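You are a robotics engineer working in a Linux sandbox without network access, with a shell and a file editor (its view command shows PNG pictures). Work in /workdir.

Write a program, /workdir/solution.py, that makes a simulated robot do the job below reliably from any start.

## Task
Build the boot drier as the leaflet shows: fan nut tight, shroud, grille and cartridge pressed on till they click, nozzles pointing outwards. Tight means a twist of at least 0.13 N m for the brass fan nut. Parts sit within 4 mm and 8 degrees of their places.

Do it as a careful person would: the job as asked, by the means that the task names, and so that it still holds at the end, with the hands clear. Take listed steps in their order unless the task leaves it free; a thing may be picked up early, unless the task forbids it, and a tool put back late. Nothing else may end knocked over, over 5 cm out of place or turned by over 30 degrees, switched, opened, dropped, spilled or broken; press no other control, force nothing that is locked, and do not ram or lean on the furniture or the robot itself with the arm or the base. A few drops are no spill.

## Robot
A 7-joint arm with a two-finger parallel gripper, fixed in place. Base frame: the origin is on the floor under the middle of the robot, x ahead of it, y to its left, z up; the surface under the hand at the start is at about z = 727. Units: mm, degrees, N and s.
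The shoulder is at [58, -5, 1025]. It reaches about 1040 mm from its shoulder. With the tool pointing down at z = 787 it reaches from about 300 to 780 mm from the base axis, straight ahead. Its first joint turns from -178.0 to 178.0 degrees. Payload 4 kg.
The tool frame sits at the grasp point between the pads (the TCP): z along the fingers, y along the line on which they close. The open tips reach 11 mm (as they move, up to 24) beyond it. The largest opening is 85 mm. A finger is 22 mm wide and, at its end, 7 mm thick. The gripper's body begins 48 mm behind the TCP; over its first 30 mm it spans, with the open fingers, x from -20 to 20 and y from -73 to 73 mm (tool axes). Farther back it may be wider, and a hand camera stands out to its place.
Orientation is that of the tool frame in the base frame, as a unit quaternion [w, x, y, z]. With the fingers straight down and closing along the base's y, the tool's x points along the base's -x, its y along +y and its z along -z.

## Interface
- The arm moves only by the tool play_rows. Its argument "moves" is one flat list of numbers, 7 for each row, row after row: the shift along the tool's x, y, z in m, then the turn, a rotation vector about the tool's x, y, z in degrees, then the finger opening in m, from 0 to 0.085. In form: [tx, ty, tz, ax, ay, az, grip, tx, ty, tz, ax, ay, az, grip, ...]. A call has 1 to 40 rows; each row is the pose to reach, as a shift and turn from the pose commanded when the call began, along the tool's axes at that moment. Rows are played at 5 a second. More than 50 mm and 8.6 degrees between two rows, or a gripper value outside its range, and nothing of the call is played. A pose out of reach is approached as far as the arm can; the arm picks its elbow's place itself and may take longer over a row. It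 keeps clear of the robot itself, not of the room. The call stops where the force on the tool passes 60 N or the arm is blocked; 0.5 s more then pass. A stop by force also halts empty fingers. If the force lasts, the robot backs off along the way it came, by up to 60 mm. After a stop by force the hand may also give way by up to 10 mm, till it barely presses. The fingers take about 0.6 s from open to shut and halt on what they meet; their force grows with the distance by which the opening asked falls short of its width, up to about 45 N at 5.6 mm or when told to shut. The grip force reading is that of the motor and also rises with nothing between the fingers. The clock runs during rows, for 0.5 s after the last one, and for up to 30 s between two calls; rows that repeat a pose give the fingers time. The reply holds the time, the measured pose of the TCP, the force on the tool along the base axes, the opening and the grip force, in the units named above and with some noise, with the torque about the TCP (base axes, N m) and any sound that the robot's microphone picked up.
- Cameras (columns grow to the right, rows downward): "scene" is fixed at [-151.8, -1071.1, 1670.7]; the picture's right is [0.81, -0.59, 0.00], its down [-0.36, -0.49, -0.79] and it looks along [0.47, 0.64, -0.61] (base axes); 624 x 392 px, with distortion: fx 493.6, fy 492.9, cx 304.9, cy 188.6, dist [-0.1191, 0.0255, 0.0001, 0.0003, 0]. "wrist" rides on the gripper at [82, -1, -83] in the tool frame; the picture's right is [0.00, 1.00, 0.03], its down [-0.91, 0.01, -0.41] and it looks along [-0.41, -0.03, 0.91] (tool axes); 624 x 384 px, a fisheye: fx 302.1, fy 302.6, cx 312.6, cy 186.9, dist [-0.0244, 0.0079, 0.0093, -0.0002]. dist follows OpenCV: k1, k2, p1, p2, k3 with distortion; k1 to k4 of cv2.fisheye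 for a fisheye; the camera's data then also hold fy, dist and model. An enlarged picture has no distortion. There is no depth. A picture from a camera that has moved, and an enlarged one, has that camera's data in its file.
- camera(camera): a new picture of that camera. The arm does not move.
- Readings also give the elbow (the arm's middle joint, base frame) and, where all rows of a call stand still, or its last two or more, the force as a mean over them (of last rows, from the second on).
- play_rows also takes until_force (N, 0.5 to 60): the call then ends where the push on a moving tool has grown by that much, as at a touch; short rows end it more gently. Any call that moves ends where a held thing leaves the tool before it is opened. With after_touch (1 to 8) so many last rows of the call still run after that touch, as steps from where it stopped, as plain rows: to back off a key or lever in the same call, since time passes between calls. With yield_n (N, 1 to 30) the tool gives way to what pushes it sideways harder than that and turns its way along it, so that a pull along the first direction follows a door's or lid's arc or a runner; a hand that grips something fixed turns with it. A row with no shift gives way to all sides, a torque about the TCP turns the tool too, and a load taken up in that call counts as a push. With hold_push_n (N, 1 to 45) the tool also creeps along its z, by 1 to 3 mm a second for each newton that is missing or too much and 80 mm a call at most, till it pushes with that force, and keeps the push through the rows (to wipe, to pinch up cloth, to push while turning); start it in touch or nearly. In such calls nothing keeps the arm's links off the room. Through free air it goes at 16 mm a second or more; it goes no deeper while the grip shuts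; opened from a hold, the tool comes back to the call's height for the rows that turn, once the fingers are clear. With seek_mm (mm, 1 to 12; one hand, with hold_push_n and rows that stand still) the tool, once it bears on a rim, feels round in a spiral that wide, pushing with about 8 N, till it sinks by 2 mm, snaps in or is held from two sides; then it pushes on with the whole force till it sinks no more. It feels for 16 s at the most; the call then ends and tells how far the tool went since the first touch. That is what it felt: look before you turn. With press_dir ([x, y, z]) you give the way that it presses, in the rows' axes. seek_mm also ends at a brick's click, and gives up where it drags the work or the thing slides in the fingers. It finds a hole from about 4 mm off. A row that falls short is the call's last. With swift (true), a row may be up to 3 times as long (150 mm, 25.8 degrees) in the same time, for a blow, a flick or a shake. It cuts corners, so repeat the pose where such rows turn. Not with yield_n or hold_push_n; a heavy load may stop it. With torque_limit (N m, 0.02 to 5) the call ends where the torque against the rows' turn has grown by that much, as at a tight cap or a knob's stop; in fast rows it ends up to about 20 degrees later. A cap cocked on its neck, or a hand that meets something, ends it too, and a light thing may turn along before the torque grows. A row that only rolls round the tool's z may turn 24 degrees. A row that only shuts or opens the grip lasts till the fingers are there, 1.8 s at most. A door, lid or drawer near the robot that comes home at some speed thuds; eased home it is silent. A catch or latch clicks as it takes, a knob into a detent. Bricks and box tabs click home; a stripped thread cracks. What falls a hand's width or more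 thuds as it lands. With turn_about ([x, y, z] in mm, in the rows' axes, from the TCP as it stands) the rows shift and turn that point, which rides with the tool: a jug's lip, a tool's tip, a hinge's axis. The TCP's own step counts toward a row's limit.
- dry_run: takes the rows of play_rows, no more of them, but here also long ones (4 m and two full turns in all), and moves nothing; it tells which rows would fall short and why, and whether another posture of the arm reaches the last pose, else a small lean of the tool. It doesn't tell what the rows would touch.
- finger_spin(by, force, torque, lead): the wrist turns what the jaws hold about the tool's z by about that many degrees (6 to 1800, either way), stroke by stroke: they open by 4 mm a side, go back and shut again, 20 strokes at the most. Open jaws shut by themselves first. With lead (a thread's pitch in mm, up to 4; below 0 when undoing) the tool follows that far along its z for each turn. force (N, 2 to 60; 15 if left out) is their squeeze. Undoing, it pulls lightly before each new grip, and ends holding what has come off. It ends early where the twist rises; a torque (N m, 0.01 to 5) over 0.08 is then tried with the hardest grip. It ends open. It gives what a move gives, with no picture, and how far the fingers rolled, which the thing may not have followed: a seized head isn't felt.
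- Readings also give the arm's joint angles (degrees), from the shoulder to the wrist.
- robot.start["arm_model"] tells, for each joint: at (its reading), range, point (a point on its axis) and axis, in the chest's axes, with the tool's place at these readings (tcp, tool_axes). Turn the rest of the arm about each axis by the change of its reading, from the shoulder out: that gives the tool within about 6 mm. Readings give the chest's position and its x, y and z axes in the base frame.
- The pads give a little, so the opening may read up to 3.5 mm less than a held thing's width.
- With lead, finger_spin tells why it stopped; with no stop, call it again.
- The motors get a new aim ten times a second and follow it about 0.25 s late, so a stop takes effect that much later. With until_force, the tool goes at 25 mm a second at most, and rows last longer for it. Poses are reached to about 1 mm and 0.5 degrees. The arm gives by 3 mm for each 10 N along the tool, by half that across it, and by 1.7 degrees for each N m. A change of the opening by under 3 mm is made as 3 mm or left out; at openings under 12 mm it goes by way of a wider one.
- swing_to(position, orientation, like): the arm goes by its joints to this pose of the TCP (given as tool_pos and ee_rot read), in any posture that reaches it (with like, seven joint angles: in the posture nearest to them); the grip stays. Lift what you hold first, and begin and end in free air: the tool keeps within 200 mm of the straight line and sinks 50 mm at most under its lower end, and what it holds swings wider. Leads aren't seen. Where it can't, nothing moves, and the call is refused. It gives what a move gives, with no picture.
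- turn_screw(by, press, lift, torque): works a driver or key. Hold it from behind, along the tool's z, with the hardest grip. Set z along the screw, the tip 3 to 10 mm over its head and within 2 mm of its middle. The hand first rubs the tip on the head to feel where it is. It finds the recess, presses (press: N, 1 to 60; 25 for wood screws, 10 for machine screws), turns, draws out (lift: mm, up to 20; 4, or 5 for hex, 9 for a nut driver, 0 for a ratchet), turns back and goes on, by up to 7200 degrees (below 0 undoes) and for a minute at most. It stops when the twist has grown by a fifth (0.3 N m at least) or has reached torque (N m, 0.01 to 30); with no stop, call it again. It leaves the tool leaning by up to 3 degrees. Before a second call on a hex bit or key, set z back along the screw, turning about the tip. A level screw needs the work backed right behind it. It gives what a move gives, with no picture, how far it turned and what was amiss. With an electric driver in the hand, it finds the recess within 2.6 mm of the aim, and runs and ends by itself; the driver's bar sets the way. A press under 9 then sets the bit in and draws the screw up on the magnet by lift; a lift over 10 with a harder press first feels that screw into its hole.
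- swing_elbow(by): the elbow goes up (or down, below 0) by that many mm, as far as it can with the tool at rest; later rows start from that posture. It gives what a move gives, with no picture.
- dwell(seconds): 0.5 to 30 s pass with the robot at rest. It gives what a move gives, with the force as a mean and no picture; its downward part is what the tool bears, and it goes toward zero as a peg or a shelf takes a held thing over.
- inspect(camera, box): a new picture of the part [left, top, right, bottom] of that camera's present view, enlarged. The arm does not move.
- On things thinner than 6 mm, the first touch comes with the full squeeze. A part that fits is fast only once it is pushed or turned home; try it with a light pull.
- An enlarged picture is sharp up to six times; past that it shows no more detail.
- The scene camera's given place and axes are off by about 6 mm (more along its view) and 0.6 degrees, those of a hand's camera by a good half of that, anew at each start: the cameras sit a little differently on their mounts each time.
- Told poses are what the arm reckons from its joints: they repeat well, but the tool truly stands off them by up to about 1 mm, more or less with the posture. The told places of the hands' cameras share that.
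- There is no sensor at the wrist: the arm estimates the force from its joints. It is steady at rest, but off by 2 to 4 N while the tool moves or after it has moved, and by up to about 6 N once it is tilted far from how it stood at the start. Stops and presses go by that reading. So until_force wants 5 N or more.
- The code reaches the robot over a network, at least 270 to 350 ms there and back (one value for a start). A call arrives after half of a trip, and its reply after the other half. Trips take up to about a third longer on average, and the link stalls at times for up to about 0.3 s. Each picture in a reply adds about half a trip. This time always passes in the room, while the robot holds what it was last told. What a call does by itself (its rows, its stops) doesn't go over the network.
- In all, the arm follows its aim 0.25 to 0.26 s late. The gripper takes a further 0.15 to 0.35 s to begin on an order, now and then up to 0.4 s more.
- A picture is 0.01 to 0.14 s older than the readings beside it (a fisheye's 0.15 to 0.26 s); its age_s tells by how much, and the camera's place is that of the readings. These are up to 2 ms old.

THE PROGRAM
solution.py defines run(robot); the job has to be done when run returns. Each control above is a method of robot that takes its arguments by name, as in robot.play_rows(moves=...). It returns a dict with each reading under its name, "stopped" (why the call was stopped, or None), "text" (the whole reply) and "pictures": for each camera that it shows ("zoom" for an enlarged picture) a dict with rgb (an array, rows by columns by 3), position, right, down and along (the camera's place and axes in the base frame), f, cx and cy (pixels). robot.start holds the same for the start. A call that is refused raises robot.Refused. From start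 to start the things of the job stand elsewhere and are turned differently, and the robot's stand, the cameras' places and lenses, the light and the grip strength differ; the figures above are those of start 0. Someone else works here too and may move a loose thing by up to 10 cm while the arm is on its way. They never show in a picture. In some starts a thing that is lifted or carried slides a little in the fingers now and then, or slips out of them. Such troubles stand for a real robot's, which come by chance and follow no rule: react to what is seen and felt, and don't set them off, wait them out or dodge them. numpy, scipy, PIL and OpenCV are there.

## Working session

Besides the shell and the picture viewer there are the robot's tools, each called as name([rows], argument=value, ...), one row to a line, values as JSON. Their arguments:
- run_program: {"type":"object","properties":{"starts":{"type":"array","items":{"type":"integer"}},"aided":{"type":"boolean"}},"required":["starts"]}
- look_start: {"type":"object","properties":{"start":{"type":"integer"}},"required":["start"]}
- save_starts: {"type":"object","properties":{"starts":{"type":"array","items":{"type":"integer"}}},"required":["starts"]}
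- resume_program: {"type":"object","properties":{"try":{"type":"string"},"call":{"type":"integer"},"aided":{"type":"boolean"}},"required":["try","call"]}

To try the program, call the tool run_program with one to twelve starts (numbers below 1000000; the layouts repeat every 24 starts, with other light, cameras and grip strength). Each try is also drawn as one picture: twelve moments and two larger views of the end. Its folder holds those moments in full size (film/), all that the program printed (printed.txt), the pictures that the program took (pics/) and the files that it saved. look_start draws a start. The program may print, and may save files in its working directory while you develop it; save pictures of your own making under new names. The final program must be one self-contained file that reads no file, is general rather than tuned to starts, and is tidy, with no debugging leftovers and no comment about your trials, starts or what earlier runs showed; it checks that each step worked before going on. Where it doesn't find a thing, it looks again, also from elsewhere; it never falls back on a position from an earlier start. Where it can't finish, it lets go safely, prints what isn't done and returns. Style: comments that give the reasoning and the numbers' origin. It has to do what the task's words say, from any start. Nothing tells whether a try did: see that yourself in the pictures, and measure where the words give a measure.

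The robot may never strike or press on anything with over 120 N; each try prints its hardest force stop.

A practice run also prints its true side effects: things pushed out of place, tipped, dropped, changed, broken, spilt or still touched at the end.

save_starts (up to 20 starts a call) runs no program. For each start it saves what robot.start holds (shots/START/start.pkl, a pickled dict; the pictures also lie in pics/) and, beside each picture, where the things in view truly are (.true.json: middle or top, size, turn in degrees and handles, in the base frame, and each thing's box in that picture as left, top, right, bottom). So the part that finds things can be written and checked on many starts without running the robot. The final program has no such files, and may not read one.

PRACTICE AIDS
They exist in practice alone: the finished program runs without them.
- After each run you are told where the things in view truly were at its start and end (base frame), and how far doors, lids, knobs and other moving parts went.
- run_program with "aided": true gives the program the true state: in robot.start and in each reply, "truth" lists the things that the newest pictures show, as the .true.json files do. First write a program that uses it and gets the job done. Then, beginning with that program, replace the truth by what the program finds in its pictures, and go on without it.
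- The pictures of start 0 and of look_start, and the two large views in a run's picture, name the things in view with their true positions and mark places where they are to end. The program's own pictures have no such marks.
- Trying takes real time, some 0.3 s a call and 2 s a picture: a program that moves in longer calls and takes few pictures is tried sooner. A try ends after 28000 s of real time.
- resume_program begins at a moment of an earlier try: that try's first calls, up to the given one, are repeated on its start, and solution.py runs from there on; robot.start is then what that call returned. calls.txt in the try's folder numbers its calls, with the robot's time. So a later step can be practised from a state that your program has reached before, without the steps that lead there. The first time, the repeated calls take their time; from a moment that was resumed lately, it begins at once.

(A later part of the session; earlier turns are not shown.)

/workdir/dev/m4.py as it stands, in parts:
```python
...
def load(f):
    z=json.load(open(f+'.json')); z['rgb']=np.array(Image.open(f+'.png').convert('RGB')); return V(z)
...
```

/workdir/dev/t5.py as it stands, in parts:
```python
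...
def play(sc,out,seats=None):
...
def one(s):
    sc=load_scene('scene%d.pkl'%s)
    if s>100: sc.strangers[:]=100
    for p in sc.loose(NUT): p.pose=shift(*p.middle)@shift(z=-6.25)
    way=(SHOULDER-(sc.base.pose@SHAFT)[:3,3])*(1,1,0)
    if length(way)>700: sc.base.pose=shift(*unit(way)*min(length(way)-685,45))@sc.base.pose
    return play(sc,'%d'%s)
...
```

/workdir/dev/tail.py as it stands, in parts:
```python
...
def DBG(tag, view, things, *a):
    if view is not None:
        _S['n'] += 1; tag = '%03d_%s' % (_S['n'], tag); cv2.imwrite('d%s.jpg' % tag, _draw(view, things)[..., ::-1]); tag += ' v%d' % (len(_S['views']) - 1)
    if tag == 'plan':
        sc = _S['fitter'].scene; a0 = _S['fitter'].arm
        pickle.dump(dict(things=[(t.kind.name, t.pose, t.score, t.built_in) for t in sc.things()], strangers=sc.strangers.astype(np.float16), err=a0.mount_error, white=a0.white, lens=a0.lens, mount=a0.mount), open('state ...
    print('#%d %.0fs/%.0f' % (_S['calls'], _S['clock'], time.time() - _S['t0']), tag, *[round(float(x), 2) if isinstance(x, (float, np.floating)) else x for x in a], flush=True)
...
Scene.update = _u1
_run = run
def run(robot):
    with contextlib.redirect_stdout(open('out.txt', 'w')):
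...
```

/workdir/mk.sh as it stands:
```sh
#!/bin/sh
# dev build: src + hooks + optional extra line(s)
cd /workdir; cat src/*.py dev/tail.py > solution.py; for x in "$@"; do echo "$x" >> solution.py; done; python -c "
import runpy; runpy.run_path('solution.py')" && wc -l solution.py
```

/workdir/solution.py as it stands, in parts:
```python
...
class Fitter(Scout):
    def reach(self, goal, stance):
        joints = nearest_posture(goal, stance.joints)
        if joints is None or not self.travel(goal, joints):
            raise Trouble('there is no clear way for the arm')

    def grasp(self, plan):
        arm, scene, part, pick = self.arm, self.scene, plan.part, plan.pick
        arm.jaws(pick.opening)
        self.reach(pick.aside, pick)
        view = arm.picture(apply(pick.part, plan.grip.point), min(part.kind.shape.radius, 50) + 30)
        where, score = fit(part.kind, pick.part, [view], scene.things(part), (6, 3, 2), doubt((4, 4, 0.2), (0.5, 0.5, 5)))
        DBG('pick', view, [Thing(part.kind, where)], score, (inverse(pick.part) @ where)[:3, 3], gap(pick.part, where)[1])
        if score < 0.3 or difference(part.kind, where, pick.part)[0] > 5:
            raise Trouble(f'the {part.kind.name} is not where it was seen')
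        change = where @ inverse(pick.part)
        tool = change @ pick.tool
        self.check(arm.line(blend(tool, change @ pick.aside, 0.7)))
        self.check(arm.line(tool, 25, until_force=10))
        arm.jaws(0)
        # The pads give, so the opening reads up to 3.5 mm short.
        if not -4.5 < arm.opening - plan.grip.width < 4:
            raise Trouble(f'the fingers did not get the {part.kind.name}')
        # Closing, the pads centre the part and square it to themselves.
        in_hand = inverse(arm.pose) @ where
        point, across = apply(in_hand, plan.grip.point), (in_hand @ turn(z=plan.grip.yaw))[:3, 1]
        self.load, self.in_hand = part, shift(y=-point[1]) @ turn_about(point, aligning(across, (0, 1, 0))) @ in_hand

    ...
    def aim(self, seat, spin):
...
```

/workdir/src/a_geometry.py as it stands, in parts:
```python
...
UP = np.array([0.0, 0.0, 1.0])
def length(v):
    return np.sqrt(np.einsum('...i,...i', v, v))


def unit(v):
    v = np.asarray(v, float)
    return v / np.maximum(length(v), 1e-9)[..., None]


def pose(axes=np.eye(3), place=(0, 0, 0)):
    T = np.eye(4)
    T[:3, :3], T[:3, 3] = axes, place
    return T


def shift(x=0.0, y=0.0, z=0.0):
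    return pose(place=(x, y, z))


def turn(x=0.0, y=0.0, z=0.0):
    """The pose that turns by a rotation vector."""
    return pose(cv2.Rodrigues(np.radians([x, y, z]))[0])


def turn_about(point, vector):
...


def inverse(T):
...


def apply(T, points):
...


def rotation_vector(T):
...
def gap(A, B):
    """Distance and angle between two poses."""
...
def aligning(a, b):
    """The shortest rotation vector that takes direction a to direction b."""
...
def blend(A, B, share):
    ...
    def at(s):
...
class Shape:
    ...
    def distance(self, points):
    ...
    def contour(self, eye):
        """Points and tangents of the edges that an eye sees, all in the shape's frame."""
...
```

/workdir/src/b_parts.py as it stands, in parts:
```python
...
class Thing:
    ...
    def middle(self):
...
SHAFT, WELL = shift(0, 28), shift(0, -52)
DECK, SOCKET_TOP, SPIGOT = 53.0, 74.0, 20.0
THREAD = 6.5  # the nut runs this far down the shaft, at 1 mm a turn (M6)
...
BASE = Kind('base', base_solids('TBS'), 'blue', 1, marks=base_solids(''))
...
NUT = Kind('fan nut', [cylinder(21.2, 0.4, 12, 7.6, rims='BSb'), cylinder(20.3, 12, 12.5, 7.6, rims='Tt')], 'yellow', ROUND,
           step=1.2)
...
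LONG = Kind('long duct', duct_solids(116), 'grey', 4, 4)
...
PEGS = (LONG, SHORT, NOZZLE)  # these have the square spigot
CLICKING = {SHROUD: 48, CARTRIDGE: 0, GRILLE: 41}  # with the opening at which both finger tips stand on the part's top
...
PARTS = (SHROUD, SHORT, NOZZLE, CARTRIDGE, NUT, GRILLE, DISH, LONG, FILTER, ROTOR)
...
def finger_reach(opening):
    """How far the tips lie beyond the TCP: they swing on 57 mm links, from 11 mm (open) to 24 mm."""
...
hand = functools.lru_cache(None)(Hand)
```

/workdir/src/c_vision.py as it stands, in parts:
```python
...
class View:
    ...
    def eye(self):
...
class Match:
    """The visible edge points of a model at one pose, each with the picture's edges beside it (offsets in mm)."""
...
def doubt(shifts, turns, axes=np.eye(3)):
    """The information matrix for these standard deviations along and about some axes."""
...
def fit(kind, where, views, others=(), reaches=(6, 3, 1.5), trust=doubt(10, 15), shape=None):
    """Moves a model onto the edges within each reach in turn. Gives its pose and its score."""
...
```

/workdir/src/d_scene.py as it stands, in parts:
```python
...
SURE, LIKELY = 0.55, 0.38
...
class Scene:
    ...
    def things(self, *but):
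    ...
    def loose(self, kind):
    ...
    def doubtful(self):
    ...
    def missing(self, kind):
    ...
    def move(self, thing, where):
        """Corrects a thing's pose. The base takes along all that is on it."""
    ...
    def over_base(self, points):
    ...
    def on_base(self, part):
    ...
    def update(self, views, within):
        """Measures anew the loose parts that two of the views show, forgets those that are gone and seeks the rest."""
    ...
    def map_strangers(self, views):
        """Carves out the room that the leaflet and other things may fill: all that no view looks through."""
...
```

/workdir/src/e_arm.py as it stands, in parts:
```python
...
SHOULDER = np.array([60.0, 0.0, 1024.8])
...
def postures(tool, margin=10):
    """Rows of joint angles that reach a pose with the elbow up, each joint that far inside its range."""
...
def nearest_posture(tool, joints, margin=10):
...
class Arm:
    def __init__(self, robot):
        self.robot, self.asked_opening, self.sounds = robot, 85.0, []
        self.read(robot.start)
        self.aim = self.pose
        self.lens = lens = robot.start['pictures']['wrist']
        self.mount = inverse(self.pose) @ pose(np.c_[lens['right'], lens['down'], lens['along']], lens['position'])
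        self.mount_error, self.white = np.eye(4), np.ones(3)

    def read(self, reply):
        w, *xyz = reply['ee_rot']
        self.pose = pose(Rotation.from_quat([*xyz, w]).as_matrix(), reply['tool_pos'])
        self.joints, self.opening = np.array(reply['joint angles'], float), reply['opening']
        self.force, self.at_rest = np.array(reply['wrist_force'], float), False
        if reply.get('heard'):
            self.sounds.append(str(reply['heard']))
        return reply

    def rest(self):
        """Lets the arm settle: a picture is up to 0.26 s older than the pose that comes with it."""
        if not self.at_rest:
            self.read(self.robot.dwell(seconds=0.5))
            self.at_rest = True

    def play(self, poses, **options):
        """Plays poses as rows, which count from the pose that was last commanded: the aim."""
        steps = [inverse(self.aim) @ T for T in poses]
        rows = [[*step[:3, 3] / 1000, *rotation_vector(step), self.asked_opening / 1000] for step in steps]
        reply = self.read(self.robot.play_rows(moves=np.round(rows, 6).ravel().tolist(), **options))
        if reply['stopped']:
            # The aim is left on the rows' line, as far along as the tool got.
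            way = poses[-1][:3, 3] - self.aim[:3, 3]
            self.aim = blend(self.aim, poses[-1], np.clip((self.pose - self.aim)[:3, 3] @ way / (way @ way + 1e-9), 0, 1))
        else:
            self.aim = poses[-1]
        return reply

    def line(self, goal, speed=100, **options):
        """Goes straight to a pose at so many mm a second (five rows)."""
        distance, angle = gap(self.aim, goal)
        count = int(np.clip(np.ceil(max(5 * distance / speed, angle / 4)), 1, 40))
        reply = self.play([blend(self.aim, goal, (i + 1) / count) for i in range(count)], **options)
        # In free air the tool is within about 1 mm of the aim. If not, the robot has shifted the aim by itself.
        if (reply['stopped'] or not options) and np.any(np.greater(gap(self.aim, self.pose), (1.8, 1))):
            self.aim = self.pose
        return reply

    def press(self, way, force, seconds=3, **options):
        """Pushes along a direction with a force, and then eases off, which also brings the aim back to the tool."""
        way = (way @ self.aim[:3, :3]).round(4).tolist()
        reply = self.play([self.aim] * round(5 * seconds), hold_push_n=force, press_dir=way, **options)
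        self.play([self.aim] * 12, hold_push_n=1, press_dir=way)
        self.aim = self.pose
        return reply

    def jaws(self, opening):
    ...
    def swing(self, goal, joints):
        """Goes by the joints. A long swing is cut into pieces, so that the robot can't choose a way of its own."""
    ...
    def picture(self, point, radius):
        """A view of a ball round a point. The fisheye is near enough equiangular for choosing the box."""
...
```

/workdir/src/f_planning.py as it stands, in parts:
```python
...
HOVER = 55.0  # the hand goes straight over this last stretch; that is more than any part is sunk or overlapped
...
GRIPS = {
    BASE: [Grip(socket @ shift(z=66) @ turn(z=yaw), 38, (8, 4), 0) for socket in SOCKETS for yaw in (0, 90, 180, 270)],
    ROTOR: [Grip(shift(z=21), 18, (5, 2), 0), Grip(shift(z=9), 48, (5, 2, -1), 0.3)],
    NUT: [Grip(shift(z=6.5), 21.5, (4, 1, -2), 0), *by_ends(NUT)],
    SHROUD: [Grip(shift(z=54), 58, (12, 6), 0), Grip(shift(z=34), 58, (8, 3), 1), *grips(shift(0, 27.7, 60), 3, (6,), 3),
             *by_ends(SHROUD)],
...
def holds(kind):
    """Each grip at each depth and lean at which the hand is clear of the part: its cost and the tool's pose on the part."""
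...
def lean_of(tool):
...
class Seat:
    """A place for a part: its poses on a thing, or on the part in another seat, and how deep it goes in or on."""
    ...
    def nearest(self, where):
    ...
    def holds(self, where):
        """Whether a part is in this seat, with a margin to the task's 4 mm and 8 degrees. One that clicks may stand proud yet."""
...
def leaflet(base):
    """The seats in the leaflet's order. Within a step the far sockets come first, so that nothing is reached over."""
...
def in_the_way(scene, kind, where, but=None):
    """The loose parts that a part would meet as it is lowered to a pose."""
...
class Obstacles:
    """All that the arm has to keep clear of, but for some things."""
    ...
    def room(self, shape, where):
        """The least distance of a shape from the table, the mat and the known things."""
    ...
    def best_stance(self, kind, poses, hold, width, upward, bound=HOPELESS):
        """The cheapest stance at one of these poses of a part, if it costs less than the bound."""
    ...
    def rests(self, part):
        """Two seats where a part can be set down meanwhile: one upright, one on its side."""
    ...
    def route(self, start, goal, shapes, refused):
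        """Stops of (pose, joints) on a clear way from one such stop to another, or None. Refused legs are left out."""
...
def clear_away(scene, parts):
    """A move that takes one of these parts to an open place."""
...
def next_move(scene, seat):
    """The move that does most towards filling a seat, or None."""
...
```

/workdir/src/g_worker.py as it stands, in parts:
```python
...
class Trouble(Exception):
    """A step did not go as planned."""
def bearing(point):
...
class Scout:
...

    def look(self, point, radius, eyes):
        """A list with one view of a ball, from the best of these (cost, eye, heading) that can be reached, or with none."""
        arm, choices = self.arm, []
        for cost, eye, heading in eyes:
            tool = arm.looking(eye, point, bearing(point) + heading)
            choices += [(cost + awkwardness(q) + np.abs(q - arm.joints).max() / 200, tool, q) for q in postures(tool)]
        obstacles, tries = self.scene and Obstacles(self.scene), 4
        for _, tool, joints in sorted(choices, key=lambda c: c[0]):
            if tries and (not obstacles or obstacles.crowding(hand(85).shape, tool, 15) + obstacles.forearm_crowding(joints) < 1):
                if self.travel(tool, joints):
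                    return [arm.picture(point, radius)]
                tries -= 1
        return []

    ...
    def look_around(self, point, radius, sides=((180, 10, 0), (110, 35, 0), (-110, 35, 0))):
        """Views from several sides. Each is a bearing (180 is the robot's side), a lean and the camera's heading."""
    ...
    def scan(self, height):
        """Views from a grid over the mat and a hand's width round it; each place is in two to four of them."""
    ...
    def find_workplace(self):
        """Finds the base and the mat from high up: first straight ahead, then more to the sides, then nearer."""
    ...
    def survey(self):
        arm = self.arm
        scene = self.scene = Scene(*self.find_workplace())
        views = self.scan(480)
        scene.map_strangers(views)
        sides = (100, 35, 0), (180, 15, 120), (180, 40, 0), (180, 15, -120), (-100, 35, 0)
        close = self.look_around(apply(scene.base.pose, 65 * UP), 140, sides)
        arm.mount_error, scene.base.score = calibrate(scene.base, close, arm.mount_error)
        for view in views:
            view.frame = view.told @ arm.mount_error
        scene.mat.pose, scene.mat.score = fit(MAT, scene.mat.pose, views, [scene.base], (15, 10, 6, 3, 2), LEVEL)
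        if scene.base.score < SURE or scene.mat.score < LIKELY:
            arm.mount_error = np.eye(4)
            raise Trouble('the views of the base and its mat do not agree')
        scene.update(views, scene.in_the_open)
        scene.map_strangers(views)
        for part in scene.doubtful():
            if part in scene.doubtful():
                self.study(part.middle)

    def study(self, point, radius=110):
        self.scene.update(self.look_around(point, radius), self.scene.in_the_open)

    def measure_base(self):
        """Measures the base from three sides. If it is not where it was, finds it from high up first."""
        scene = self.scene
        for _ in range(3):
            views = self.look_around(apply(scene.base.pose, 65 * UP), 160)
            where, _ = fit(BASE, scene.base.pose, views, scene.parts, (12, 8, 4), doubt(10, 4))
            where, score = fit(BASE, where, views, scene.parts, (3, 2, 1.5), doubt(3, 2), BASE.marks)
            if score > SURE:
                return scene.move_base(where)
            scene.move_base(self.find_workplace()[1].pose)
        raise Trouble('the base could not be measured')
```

```bash
cd /workdir/dev; (OMP_NUM_THREADS=1 nohup python t5.py $(seq 124 147) > t5.log 2>&1 &) ; cd ..; python - <<'E'
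p='/workdir/src/g_worker.py'; s=open(p).read()
a=s.index("    def __init__(self, robot):"); b=s.index("    def look(self, point")
s=s[:a]+'''    def __init__(self, robot):
        self.arm, self.scene = Arm(robot), None
        self.load, self.in_hand, self.width = None, np.eye(4), 0  # the part that is held, its pose in the tool frame, its width
        self.unsure = []  # points round which things may not be as they are believed to be

    def check(self, reply):
        """Makes sure that a move ran to its end and that the load is still there."""
        if self.load:
            self.load.pose = self.arm.pose @ self.in_hand
            if self.arm.opening < self.width / 2 - 3 or 'left the tool' in str(reply['stopped']):
                lost, self.load = self.load, None
                self.scene.parts.remove(lost)
                raise Trouble(f'the {lost.kind.name} has slipped out of the fingers')
        if reply['stopped']:
            raise Trouble(reply['stopped'])

    def travel(self, goal, joints):
        """Swings to a pose by a clear way. Tells whether there was one."""
        arm, refused, obstacles = self.arm, [], self.scene and Obstacles(self.scene, self.load)
        shapes = [(hand(round(arm.opening)).shape, np.eye(4))] + ([(self.load.kind.shape, self.in_hand)] if self.load else [])
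        if obstacles and any(obstacles.room(shape, arm.pose @ offset) < 1 for shape, offset in shapes):
            self.check(arm.line(shift(z=HOVER) @ arm.aim, until_force=15))
        if np.all(np.less(gap(arm.pose, goal), (10, 3))):
            self.check(arm.line(goal))
            return True
        while len(refused) < (4 if obstacles else 1):
            stops = obstacles.route((arm.pose, arm.joints), (goal, joints), shapes, refused) if obstacles else [(goal, joints)]
            try:
                for stop in stops or ():
                    refused.append(stop[1])
                    self.check(arm.swing(*stop))
                    refused.pop()
                return bool(stops)
            except arm.robot.Refused:
                pass
        return False

'''+s[b:]
a=s.index("        scene.update(views, scene.in_the_open)\n        scene.map_strangers(views)")
s=s[:a]+'''        scene.update(views, scene.in_the_open)
        scene.map_strangers(views)
        self.search(PARTS, (400,))
        scene.map_strangers(views)

    def study(self, point, radius=110):
        self.scene.update(self.look_around(point, radius), self.scene.in_the_open)

    def search(self, kinds, heights):
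        """Looks closer at doubtful finds. While a part of these kinds is missing, scans the table again from each height."""
        scene, studied = self.scene, []
        for height in (*heights, None):
            for _ in range(8):
                hints = [hint for hint in scene.hints if scene.missing(hint.kind)]
                leads = [lead for lead in scene.doubtful() + hints if lead.kind in kinds
                         and all(length(lead.middle - point) > 50 for point in studied)]
                if leads:
                    studied.append(max(leads, key=lambda lead: lead.score).middle)
                    self.study(studied[-1])
            scene.hints = []
            if not height or not any(map(scene.missing, kinds)):
                break
            scene.update(self.scan(height), scene.in_the_open)

    def measure_base(self):
        """Measures the base from three sides, and gives these views. If it is not where it was, finds it from high up."""
        scene = self.scene
        for _ in range(3):
            top = max(apply(inverse(scene.base.pose), thing.skin)[:, 2].max()
                      for thing in (scene.base, *filter(scene.on_base, scene.parts)))
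            views = self.look_around(apply(scene.base.pose, (DECK + top) / 2 * UP), 130 + top / 3)
            where, _ = fit(BASE, scene.base.pose, views, scene.parts, (12, 8, 4), doubt(10, 4))
            where, score = fit(BASE, where, views, scene.parts, (3, 2, 1.5), doubt(3, 2), BASE.marks)
            DBG('base', None, None, score, (inverse(scene.base.pose) @ where)[:3, 3], rotation_vector(inverse(scene.base.pose) @ where))
            if score > SURE - 0.1:
                scene.move(scene.base, where)
                return views
            scene.move(scene.base, self.find_workplace()[1].pose)
        raise Trouble('the base could not be measured')
'''
open(p,'w').write(s)
E
cat > src/h_job.py <<'E'


# ---------------------------------------------------------------------------
# Taking and putting.
# ---------------------------------------------------------------------------

SEEN = 0.3  # the score above which a close view confirms a thing that is expected there


class Handler(Scout):
    def __init__(self, robot):
        super().__init__(robot)
        self.stance = None  # the one that the hand is down at, and has to back out of
        self.puts = 0  # tries to put the load down since it was taken

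    def reach(self, goal, stance):
        joints = nearest_posture(goal, stance.joints)
        if joints is None or not self.travel(goal, joints):
            self.scene.failures += [stance.tool] * 2
            raise Trouble('there is no clear way for the arm')

    def come_down(self, stance, thing, point):
        """Brings the open hand to a stance, corrected by a last look at the thing round a point. Gives the correction."""
        arm, scene = self.arm, self.scene
        arm.jaws(stance.opening)
        self.reach(stance.aside, stance)
        view = arm.picture(point, min(thing.kind.shape.radius, 50) + 30)
        # One view tells little of the height, and a thing that is pushed about keeps its own.
        trust = doubt((4, 4, 0.05), (0.02, 0.02, 0.5) if thing is scene.base else (0.5, 0.5, 5))
        where, score = fit(thing.kind, thing.pose, [view], scene.things(thing), (6, 3, 2), trust, thing.kind.marks)
        change = where @ inverse(thing.pose)
        DBG('pick', view, [Thing(thing.kind, where)], score, apply(change, point) - point, gap(thing.pose, where)[1])
        if score < SEEN or length(apply(change, point) - point) > 5:
            thing.score = min(thing.score, LIKELY)
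            raise Trouble(f'the {thing.kind.name} is not where it was seen')
        scene.move(thing, where)
        self.stance = stance
        self.check(arm.line(change @ blend(stance.tool, stance.aside, 0.95)))
        self.check(arm.line(change @ stance.tool, 25, until_force=10))
        return change

    def back_out(self):
        """Leaves the stance: with a load upwards, without one as the open hand came."""
        arm, stance, self.stance = self.arm, self.stance, None
        if stance:
            arm.relax()
            if not self.load:
                arm.jaws(stance.opening)
            way = (stance.above if self.load else stance.aside)[:3, 3] - stance.tool[:3, 3]
            done = (arm.pose - stance.tool)[:3, 3] @ way / HOVER ** 2
            # A part that sticks must not lift the base with it.
            firm = 10 if self.load and self.scene.on_base(self.load) else 30
            reply = arm.line(shift(*way * max(1 - done, 0)) @ arm.aim, 25, until_force=firm)
            if self.load and 'force' in str(reply['stopped']):
                self.stance = stance
                self.let_go()
            self.check(reply)

    def grasp(self, plan):
        arm, part = self.arm, plan.part
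        frame = plan.pick.part @ plan.grip.frame
        frame = self.come_down(plan.pick, part, frame[:3, 3]) @ frame
        arm.jaws(0)
        # The pads give, so the opening reads up to 3.5 mm short.
        if not -4.5 < arm.opening - plan.grip.width < 4:
            raise Trouble(f'the fingers did not get the {part.kind.name}')
        # Closing, the pads centre the part and square it to themselves.
        frame = inverse(arm.pose) @ frame
        frame = shift(y=-frame[1, 3]) @ turn_about(frame[:3, 3], aligning(frame[:3, 1], (0, 1, 0))) @ frame
        self.load, self.in_hand, self.width, self.puts = part, frame @ inverse(plan.grip.frame), plan.grip.width, 0

    def let_go(self):
        self.load.pose, self.load = self.arm.pose @ self.in_hand, None
        self.back_out()

    def measure_load(self, view):
        """Corrects the load's pose in the hand. It can have slid only in the plane of the pads."""
        kind, tool = self.load.kind, self.arm.pose

        def fitted(where, spread):
            where, score = fit(kind, where, [view], (), (5, 3, 1.5, 1), doubt((spread, 1, spread), (0.5, spread, 0.5), tool[:3, :3]))
            return Thing(kind, where, score)

        best = fitted(tool @ self.in_hand, 1)
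        first = best.score
        if best.score < SURE + 0.1:
            starts = [tool @ shift(x, 0, z) @ turn_about((0, 0, finger_reach(self.width) - 8), (0, angle, 0)) @ self.in_hand
                      for x, z, angle in itertools.product(range(-12, 13, 4), range(-12, 13, 4), range(-24, 25, 6))]
            starts.sort(key=lambda where: -Match(kind, where, [view], (), 5).score(blur=1.5))
            other = max((fitted(where, 3) for where in starts[:5]), key=lambda thing: thing.score)
            best = other if other.score > best.score + 0.1 else best
        DBG('held', None, None, first, best.score, (inverse(tool) @ best.pose)[:3, 3] - self.in_hand[:3, 3], rotation_vector(inverse(tool) @ best.pose @ inverse(self.in_hand)))
        if best.score < SEEN:
            raise Trouble(f'the {kind.name} is not in the fingers as it should be')
        self.load.pose, self.in_hand = best.pose, inverse(tool) @ best.pose

    def take_aim(self, seat, goal):
        """Measures the load and the seat in one picture, so that the errors of arm and camera cancel. Gives the goal."""
        arm, scene, support = self.arm, self.scene, seat.support
        view = arm.picture((apply(goal, seat.depth * UP) + self.load.middle) / 2, 85)
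        self.measure_load(view)
        others = scene.things(support)
        if seat.depth and len(view.contour(support.kind.marks, support.pose, others)[0]) > 25:
            where, score = fit(support.kind, support.pose, [view], others, (5, 3, 1.5, 1), standing(support), support.kind.marks)
            DBG('seat', view, [self.load, Thing(support.kind, where)], score, apply(where @ inverse(support.pose) @ goal, seat.depth * UP) - apply(goal, seat.depth * UP), rotation_vector(where @ inverse(support.pose)))
            if score < SEEN:
                self.puts += 1
                raise Trouble(f'the {support.kind.name} is not where it was seen')
            scene.move(support, where)
        return seat.nearest(goal)

    def put(self, seat, stance):
        """Puts the load in a seat, unless it proves to have slid so far that the stance does not suit it any more."""
        arm, scene, part = self.arm, self.scene, self.load

        def tool_at(height):
            return shift(*seat.upward * height) @ goal @ inverse(self.in_hand)

        def short():
            self.check({'stopped': None})
            DBG('off', None, None, (inverse(goal) @ part.pose)[:3, 3], arm.sounds)
            return (part.pose - goal)[:3, 3] @ seat.upward

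        self.puts += 1
        self.reach(stance.above, stance)
        goal = self.take_aim(seat, stance.part)
        if np.any(np.greater(gap(tool_at(0), stance.tool), (6, 5))):
            self.puts -= 0.5
            return
        self.stance = stance
        self.check(arm.line(tool_at(HOVER - 3)))
        self.check(arm.line(tool_at(seat.depth + 5), 25, until_force=10))
        goal = self.take_aim(seat, goal)
        self.check(arm.line(tool_at(seat.depth + 3)))
        arm.sounds = []
        arm.line(tool_at(-4), 12, until_force=8)
        if seat.depth and short() > max(seat.depth - 2.5, 2.5):  # it bears on the rim
            arm.press(-seat.upward, 10, 1, seek_mm=3)
        if short() > max(seat.depth - 2.5, 3):
            raise Trouble(f'the {part.kind.name} did not go in')
        clicks = seat.depth and part.kind in CLICKING
        if (clicks and not arm.heard_click()) or short() > 2.5:
            arm.press(-seat.upward, 45 if clicks else 15)
        home, part.clicked = short() < 2.5, clicks and arm.heard_click()
        self.let_go()
        view = arm.picture(apply(goal, part.kind.shape.middle), 85)
        part.pose = goal
        part.pose, score = fit(part.kind, goal, [view], scene.things(part), (5, 3, 1.5), standing(part))
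        DBG('done', view, [part], score, (inverse(goal) @ part.pose)[:3, 3], rotation_vector(inverse(goal) @ part.pose))
        if not (part.clicked or home and score > LIKELY):
            self.unsure.append(part.middle)


def standing(thing):
    """What is known of a thing that stands on another: its height and, but for the play of a spigot, its tilt."""
    return doubt((3, 3, 0.05), (1.5, 1.5, 2) if thing.kind in PEGS else (0.02, 0.02, 0.5))


# ---------------------------------------------------------------------------
# The job.
# ---------------------------------------------------------------------------

NUT_REACH = 700.0  # from the shoulder: up to here the hand can stand straight over the nut, with the elbow still bent
STROKE = 120  # a turn of the wrist that keeps the camera off the leaflet and the last joint off its ends
TIGHT = 0.17  # N m: the task's 0.13 and the noise of two readings


class Fitter(Handler):
    def __init__(self, robot):
        super().__init__(robot)
        self.seats, self.home = [], (self.arm.pose, self.arm.joints)

    def persist(self, step, tries=10):
        """Does a step, and after trouble does it again once the hand is out and the place has been looked at."""
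        for _ in range(tries):
            try:
                self.back_out()
                return step()
            except (Trouble, self.arm.robot.Refused) as trouble:
                print(f'Trouble: {trouble}')
                if self.scene:
                    self.scene.failures += [self.stance.tool] if self.stance else []
                    self.unsure.append(apply(self.arm.pose, (0, 0, 20 if self.stance else 45)))
        raise Trouble('too many tries')

    def review(self):
        """Looks at the places where something has gone wrong."""
        scene = self.scene
        while self.unsure:
            point = np.r_[self.unsure[0][:2], scene.level + (DECK + 30 if scene.over_base(self.unsure[0]) else 20)]
            self.arm.jaws(85)
            if scene.base.distance(point) < 30:
                self.inspect()
            self.study(point, 170)
            self.unsure = [other for other in self.unsure if length((other - point)[:2]) > 40]

    def inspect(self):
        """Measures the base and makes sure that what was built in is still there."""
        scene, views = self.scene, self.measure_base()
        for seat in self.seats:
            part = seat.part
            if part and len(Match(part.kind, part.pose, views, scene.things(part), 2).points) > 80:
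                where, score = fit(part.kind, part.pose, views, scene.things(part), (6, 3, 2), standing(part))
                DBG('built', None, None, part.kind.name, score, (inverse(part.pose) @ where)[:3, 3], gap(part.pose, where)[1])
                if score > LIKELY and part.kind in PEGS:
                    part.pose = where
                elif score < 0.2:
                    part.built_in, part.score, seat.part = False, LIKELY, None
                    self.unsure.append(part.middle)

    def set_down(self, *seats):
        """Puts the load in the first of these seats that its grip allows, or else at a rest."""
        obstacles = Obstacles(self.scene, self.load)
        for seat in (*seats, *obstacles.rests(self.load)):
            stance = obstacles.best_stance(seat.kind, seat.goals, inverse(self.in_hand), self.width, seat.upward)
            if stance and self.puts < 4:
                return self.put(seat, stance)
        self.set_down_by_touch(obstacles.rests(self.load)[1].goals[0][:3, 3])

    def set_down_by_touch(self, spot):
        """Lowers the load over a free spot until it touches, however it may hang in the fingers."""
        arm, part = self.arm, self.load
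        tool = shift(*spot + 25 * UP) @ turn(z=bearing(spot) + 180) @ turn(y=180)
        above = shift(z=LONG.height + 10) @ tool
        if not self.travel(above, min(postures(above), key=awkwardness)):
            raise Trouble('there is no clear way for the arm')
        arm.line(tool, 25, until_force=6)
        self.load = None
        self.scene.parts.remove(part)
        self.unsure.append(spot)
        arm.jaws(85)
        self.check(arm.line(above))

    def carry(self, plan):
        DBG('plan', None, None, plan.part.kind.name, plan.cost, plan.grip.width, lean_of(plan.pick.tool), lean_of(plan.place.tool), plan.pick.opening, plan.place.opening, plan.seat.support.kind.name)
        self.grasp(plan)
        self.back_out()
        self.put(plan.seat, plan.place)

    def draw_base_near(self):
        """Slides the base towards the robot, by as little as lets the hand turn the nut."""
        arm, scene, base = self.arm, self.scene, self.scene.base
        for _ in range(8):
            if self.load:
                self.set_down()
                continue
            self.review()
            way = (SHOULDER - (base.pose @ SHAFT)[:3, 3]) * (1, 1, 0)
            excess = length(way) - NUT_REACH
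            if excess < 0:
                return
            way = unit(way) * max(min(excess + 12, 45), excess + 3)
            obstacles, upward = Obstacles(scene, base), base.pose[:3, 2]
            goals = [shift(*step - upward * (step @ upward)) @ base.pose
                     for step in (way + aside * np.cross(UP, way) for aside in (0, 0.4, -0.4))]
            goal = max(goals, key=lambda goal: min(BASE.shape.distance(apply(inverse(goal), obstacles.points)).min(), 3))
            plan = clear_away(scene, in_the_way(scene, BASE, goal))
            if plan:
                self.carry(plan)
                continue
            plan = obstacles.plan(base, Seat(BASE, scene.mat, [inverse(scene.mat.pose) @ goal]))
            if not plan:
                break
            DBG('pull', None, None, way, plan.cost)
            self.come_down(plan.pick, base, (base.pose @ plan.grip.frame)[:3, 3])
            arm.jaws(0)
            start = arm.pose
            arm.line(plan.place.tool @ inverse(plan.pick.tool) @ arm.aim, 12, until_force=30)
            scene.move(base, arm.pose @ inverse(start) @ base.pose)
            self.stance = plan.place
            self.unsure.append(base.middle)
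            self.back_out()
        raise Trouble('the base is out of reach')

    def twist(self):
        """Tries the nut with the hardest grip. The arm's estimate holds steady at rest, so what it loses on opening was the twist."""
        arm, opening = self.arm, self.arm.asked_opening
        arm.jaws(0)
        arm.play([arm.aim @ turn(z=angle) for angle in (0.6, 1.2, 1.8, 2.4)])
        arm.rest(1)
        loaded = arm.torque
        arm.jaws(opening)
        arm.rest(1)
        DBG('twist', None, None, (arm.torque - loaded) @ arm.pose[:3, 2])
        return (arm.torque - loaded) @ arm.pose[:3, 2]

    def screw_on(self, seat, nut):
        """Turns the nut, stroke by stroke over the arc that has the most room, until it bears the twist."""
        arm, scene, obstacles = self.arm, self.scene, Obstacles(self.scene, nut)
        # The tips stay 3.5 mm over the rotor's hub, and the nut comes down between the pads.
        hold, width = shift(z=3.5 - THREAD + finger_reach(21.5)) @ turn(y=180), GRIPS[NUT][0].width
        stances = [obstacles.stance(NUT, goal, hold, width, seat.upward) for goal in seat.goals[::-1]]
        arcs = [(stances * 2)[i:i + len(stances) * STROKE // 360 + 1] for i in range(len(stances))]
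        arcs = [arc for arc in arcs if all(arc) and np.ptp([stance.joints[6] for stance in arc]) < STROKE + 20]
        if not arcs:
            raise Trouble('the hand has no room to turn the nut')
        stance = min(arcs, key=lambda arc: sum(stance.cost for stance in arc))[0]
        start = self.come_down(stance, scene.base, nut.middle) @ stance.tool
        arm.sounds = []
        for _ in range(round(1.5 * THREAD * 360 / STROKE)):
            if arm.spin(STROKE) and any(self.twist() > TIGHT for _ in range(3)):
                break
            self.check(arm.line(start))
        else:
            raise Trouble('the fan nut does not come tight')
        DBG('tight', None, None, _, arm.sounds)
        self.back_out()
        nut.pose = shift(*-THREAD * seat.upward) @ seat.goals[0]

    def press_home(self, seat, part):
        """Pushes on a part's top with the finger tips, harder than a grip on its sides can."""
        arm, opening, obstacles = self.arm, CLICKING[part.kind], Obstacles(self.scene, part)
        for lean in (0, 8, 16, 24):
            # A leaning tip touches with its corner, so that is brought over the middle.
            hold = shift(z=part.kind.height + seat.depth + 3) @ turn(y=180 + lean) @ shift(min(lean, 10), 0, -finger_reach(opening))
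            stance = obstacles.best_stance(part.kind, seat.goals, hold, opening, seat.upward)
            if stance:
                break
        else:
            raise Trouble(f'the hand has no room to press the {part.kind.name}')
        tool = self.come_down(stance._replace(opening=opening), self.scene.base, part.middle) @ stance.tool
        arm.sounds = []
        arm.line(shift(*-(seat.depth + 8) * seat.upward) @ tool, 12, until_force=8)
        arm.press(-seat.upward, 53)
        short = (arm.pose - tool)[:3, 3] @ seat.upward + seat.depth + 3
        DBG('pressed', None, None, short, arm.sounds)
        self.back_out()
        if not arm.heard_click() and abs(short) > 2:
            raise Trouble(f'the {part.kind.name} does not click home')

    def fill_seat(self):
        """Fills the first empty seat, by as many moves as it takes to turn or free a part for it."""
        scene = self.scene
        for _ in range(8):
            if not self.load:
                self.review()
            seat = self.empty_seats()[0]
            if self.load:
                self.set_down(*[seat] * (seat.kind is self.load.kind and self.puts < 2))
                continue
            part = next((part for part in scene.loose(seat.kind) if seat.holds(part.pose)), None)
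            if part:
                if part.kind is NUT:
                    self.screw_on(seat, part)
                elif part.kind in CLICKING and not part.clicked:
                    self.press_home(seat, part)
                    part.pose = seat.nearest(part.pose)
                seat.part, part.built_in = part, True
                return
            plan = next_move(scene, seat)
            if not plan:
                for part in scene.loose(seat.kind):
                    part.score = min(part.score, LIKELY)
                self.arm.jaws(85)
                self.search([seat.kind], (np.random.uniform(380, 520),))
                plan = next_move(scene, seat)
            if not plan:
                raise Trouble(f'no {seat.kind.name} was found that the hand can take')
            self.carry(plan)
        raise Trouble('the moves lead nowhere')

    def empty_seats(self):
        return [seat for seat in self.seats if not seat.part]

    def build(self):
        self.persist(self.survey, 3)
        self.unsure = []
        self.seats = leaflet(self.scene.base)
        self.persist(self.draw_base_near)
        for _ in range(2 * len(self.seats)):
            self.persist(self.fill_seat)
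            if not self.empty_seats():
                self.arm.jaws(85)
                self.persist(self.inspect, 2)
            if not self.empty_seats():
                break

    def withdraw(self):
        for _ in range(6):
            if self.load:
                self.set_down()
        self.travel(*self.home)


def run(robot):
    fitter = Fitter(robot)
    for stage in (fitter.build, lambda: fitter.persist(fitter.withdraw, 5)):
        try:
            stage()
        except Trouble as trouble:
            print(f'Giving up: {trouble}')
    left = [seat.kind.name for seat in fitter.empty_seats()] if fitter.seats else ['everything']
    print(f'Not fitted: {", ".join(left)}.' if left else 'The boot drier is built.')
E
python - <<'E'
p='/workdir/src/e_arm.py'; s=open(p).read()
s=s.replace("""        self.force, self.at_rest = np.array(reply['wrist_force'], float), False
""","""        self.torque, self.at_rest = np.array(reply['ft_torque'], float), False
""")
s=s.replace('''    def rest(self):
''','''    def heard_click(self):
        return any('snap' in sound or 'click' in sound for sound in self.sounds)

    def rest(self, seconds=0.5):
''').replace("self.robot.dwell(seconds=0.5)","self.robot.dwell(seconds=seconds)")
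s=s.replace('''        way = (way @ self.aim[:3, :3]).round(4).tolist()
        reply = self.play([self.aim] * round(5 * seconds), hold_push_n=force, press_dir=way, **options)
        self.play([self.aim] * 12, hold_push_n=1, press_dir=way)
        self.aim = self.pose
        return reply
''','''        own_way = (way @ self.aim[:3, :3]).round(4).tolist()
        self.play([self.aim] * round(5 * seconds), hold_push_n=min(force, 45), press_dir=own_way, **options)
        if force > 45 and not self.heard_click():  # more than the robot holds by itself; the arm gives 0.7 mm for each N
            self.line(shift(*way * 0.7 * (force - 45)) @ self.aim, 5, until_force=force - 45)
        self.play([self.aim] * 12, hold_push_n=1, press_dir=own_way)
        self.aim = self.pose

    def relax(self):
        """Brings the aim back to where the tool has been held up, so that it doesn't spring on when it lets go."""
        if gap(self.aim, self.pose)[0] > 1.2:
            self.play([self.pose])

    def spin(self, angle):
        """One stroke on the nut, with a light grip. Tells whether the twist rose."""
        reply = self.read(self.robot.finger_spin(by=angle, force=15, torque=0.2, lead=1))
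        self.aim, self.asked_opening = self.pose, self.opening
        return bool(reply['stopped'])
''')
s=s.replace("angle / 4)), 1, 40))","angle / 6)), 1, 40))")
open(p,'w').write(s)
E
./mk.sh; sleep 400; cat dev/t5.log
```

```text
2128 solution.py
{'base': 454, 'fan rotor': 148, 'fan nut': 322, 'shroud': 374, 'filter': 123, 'cartridge': 384, 'grille': 186, 'drip dish': 522, 'long duct': 250, 'short duct': 425, 'nozzle': 1838}
124 rot:? car:? dri:2.8/0/0 lon:2.5/44/45 sho:2.7/14/75 noz:3.9/32/60 noz:2.9/32/60> noz:3.5/25/67> 29s
125 car:3.0/17/72 gri:NONE dri:3.7/14/18 noz:2.8/50/52 noz:2.6/23/63 noz:2.5/19/22 noz:2.9/23/63 37s
126 car:1.6/15/0>2.6/15/75 dri:2.3/8/7 noz:3.9/31/60> noz:1.6/23/22>3.8/30/60> 19s
127 nut:2.3/30/30 car:? gri:3.6/52/52 dri:3.1/1/0 noz:3.1/27/30 noz:4.2/68/67[28s] noz:3.0/31/60> noz:2.5/36/45>3.4/23/68> 62s
128 car:5.2/20/75> gri:2.8/45/45 noz:3.1/53/52 noz:2.9/23/67 noz:3.3/36/53> noz:NONE 23s
129 fil:? car:? dri:2.5/14/14 noz:4.0/29/60> noz:4.2/36/53>2.0/38/37 noz:4.6/44/45> noz:1.2/15/15>3.0/23/67 34s
130 car:? sho:0.7/1/0>3.1/15/75 noz:3.7/23/67> noz:4.2/16/75> 23s
131 car:1.6/15/0>3.5/22/67 dri:2.7/8/15 noz:3.1/53/52 noz:3.0/21/67 noz:NONE noz:? 25s
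132 car:2.4/16/7>3.3/45/45> dri:3.1/37/37 dri:3.5/7/4 lon:1.6/30/30>2.6/15/72 sho:2.4/19/22>2.6/15/72 noz:2.7/23/64 noz:4.5/3/0[21s]>4.0/52/49 noz:2.0/14/45 noz:1.4/24/22>8.9/38/53[39s]>4.9/0/0[25s]>4.3/52/49[31s] 170s
133 car:? gri:3.8/22/22> dri:2.5/14/14 noz:4.0/36/53> noz:3.2/33/60> noz:1.1/8/7>2.9/38/52> 44s
134 car:2.1/2/0>3.4/23/67 gri:NONE noz:2.5/19/21 noz:2.4/22/21 noz:2.7/22/67 23s
135 car:3.7/22/75 noz:3.0/43/53> noz:3.7/16/75> noz:1.0/1/0>3.1/37/53> noz:NONE 25s
136 rot:1.4/33/7>4.1/37/52 car:2.9/17/67 noz:3.6/30/60 noz:4.5/23/68> noz:7.1/55/58 25s
137 fil:NONE car:? noz:2.8/22/67 noz:4.6/53/52[30s] noz:2.8/23/67 noz:1.9/23/30>2.9/38/53> 49s
138 car:? gri:2.6/37/37 noz:2.6/20/23 noz:3.2/23/67 noz:NONE noz:? 12s
139 fil:2.1/8/22 car:3.2/21/68 sho:2.1/5/7>3.2/30/60 sho:0.7/1/0>3.0/15/75 noz:3.2/20/68 noz:3.4/38/53> noz:3.3/28/30>3.8/38/53> 22s
140 car:? gri:4.1/40/68> noz:3.1/37/53> noz:3.2/24/68 noz:6.7/61/60>3.0/38/53> noz:? 15s
141 fil:? car:2.7/35/52 dri:2.7/7/7 dri:3.1/2/0 lon:NONE lon:2.7/45/45>3.3/22/68 noz:2.7/13/68 noz:3.3/3/0[24s]>2.6/38/37 noz:2.4/3/0 noz:3.5/28/30>3.4/30/60> 49s
142 fil:? car:3.1/36/52 noz:3.9/38/53> noz:3.8/30/60 noz:3.9/16/75> noz:? 19s
143 car:? gri:2.1/18/45 dri:2.7/37/38 noz:3.1/35/53> noz:7.6/29/70> noz:? 16s
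144 car:3.0/46/44 gri:NONE sho:0.6/8/7>2.4/15/75 noz:2.5/12/14 noz:2.9/38/52> noz:2.9/38/52> 26s
145 fil:2.8/41/45>3.8/45/45> car:? gri:3.0/55/15>2.7/47/45 lon:1.5/22/22>2.2/15/75 noz:2.6/14/67 noz:3.4/23/67> noz:1.5/22/30>3.0/38/52> 23s
```

```bash
cd /workdir; cat runs/015_start70/printed.txt | head -5; ls runs/015_start70/pics | head -4; python - <<'E'
p='/workdir/dev/tail.py'; s=open(p).read()
s=s.replace("    if tag == 'plan':\n","    if tag in ('plan', 'noplan', 'pull'):\n")
s=s.replace("_run = run\n","""_n0 = next_move
def next_move(scene, seat):
    plan = _n0(scene, seat)
    if not plan: DBG('noplan', None, None, seat.kind.name)
    return plan
_run = run
""")
open(p,'w').write(s)
E
cat > dev/sum.py <<'E'
import sys,glob,re
for d in sorted(glob.glob('/workdir/runs/%s*'%sys.argv[1])):
    L=open(d+'/out.txt').read().splitlines(); out=[]; call='0'; kind=''; n=0
    for l in L:
        m=re.match(r'#(\d+) (\S+) (\S+) ?(.*)',l)
        if m:
            call,t,tag,rest=m.groups()
            if tag=='plan': kind=rest.replace('fan ','')[:3]; n+=1
            if tag in('pull','pressed','noplan'): out.append('#%s %s %s'%(call,tag,rest[:40]))
            if tag=='tight': out.append('tight '+rest)
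        elif l.strip(): out.append('#%s %s: %s'%(call,kind,l.replace('Trouble: ','').replace('the force on the tool changed by as much as was asked','FORCE').split('; the commanded')[0][:150]))
    print(d.split('/')[-1],t,'moves',n,'|',' | '.join(out)[:int(sys.argv[2]) if len(sys.argv)>2 else 900]); 
E
./mk.sh
```

```text
000_scene.json
000_scene.png
000_wrist.json
000_wrist.png
2133 solution.py
```

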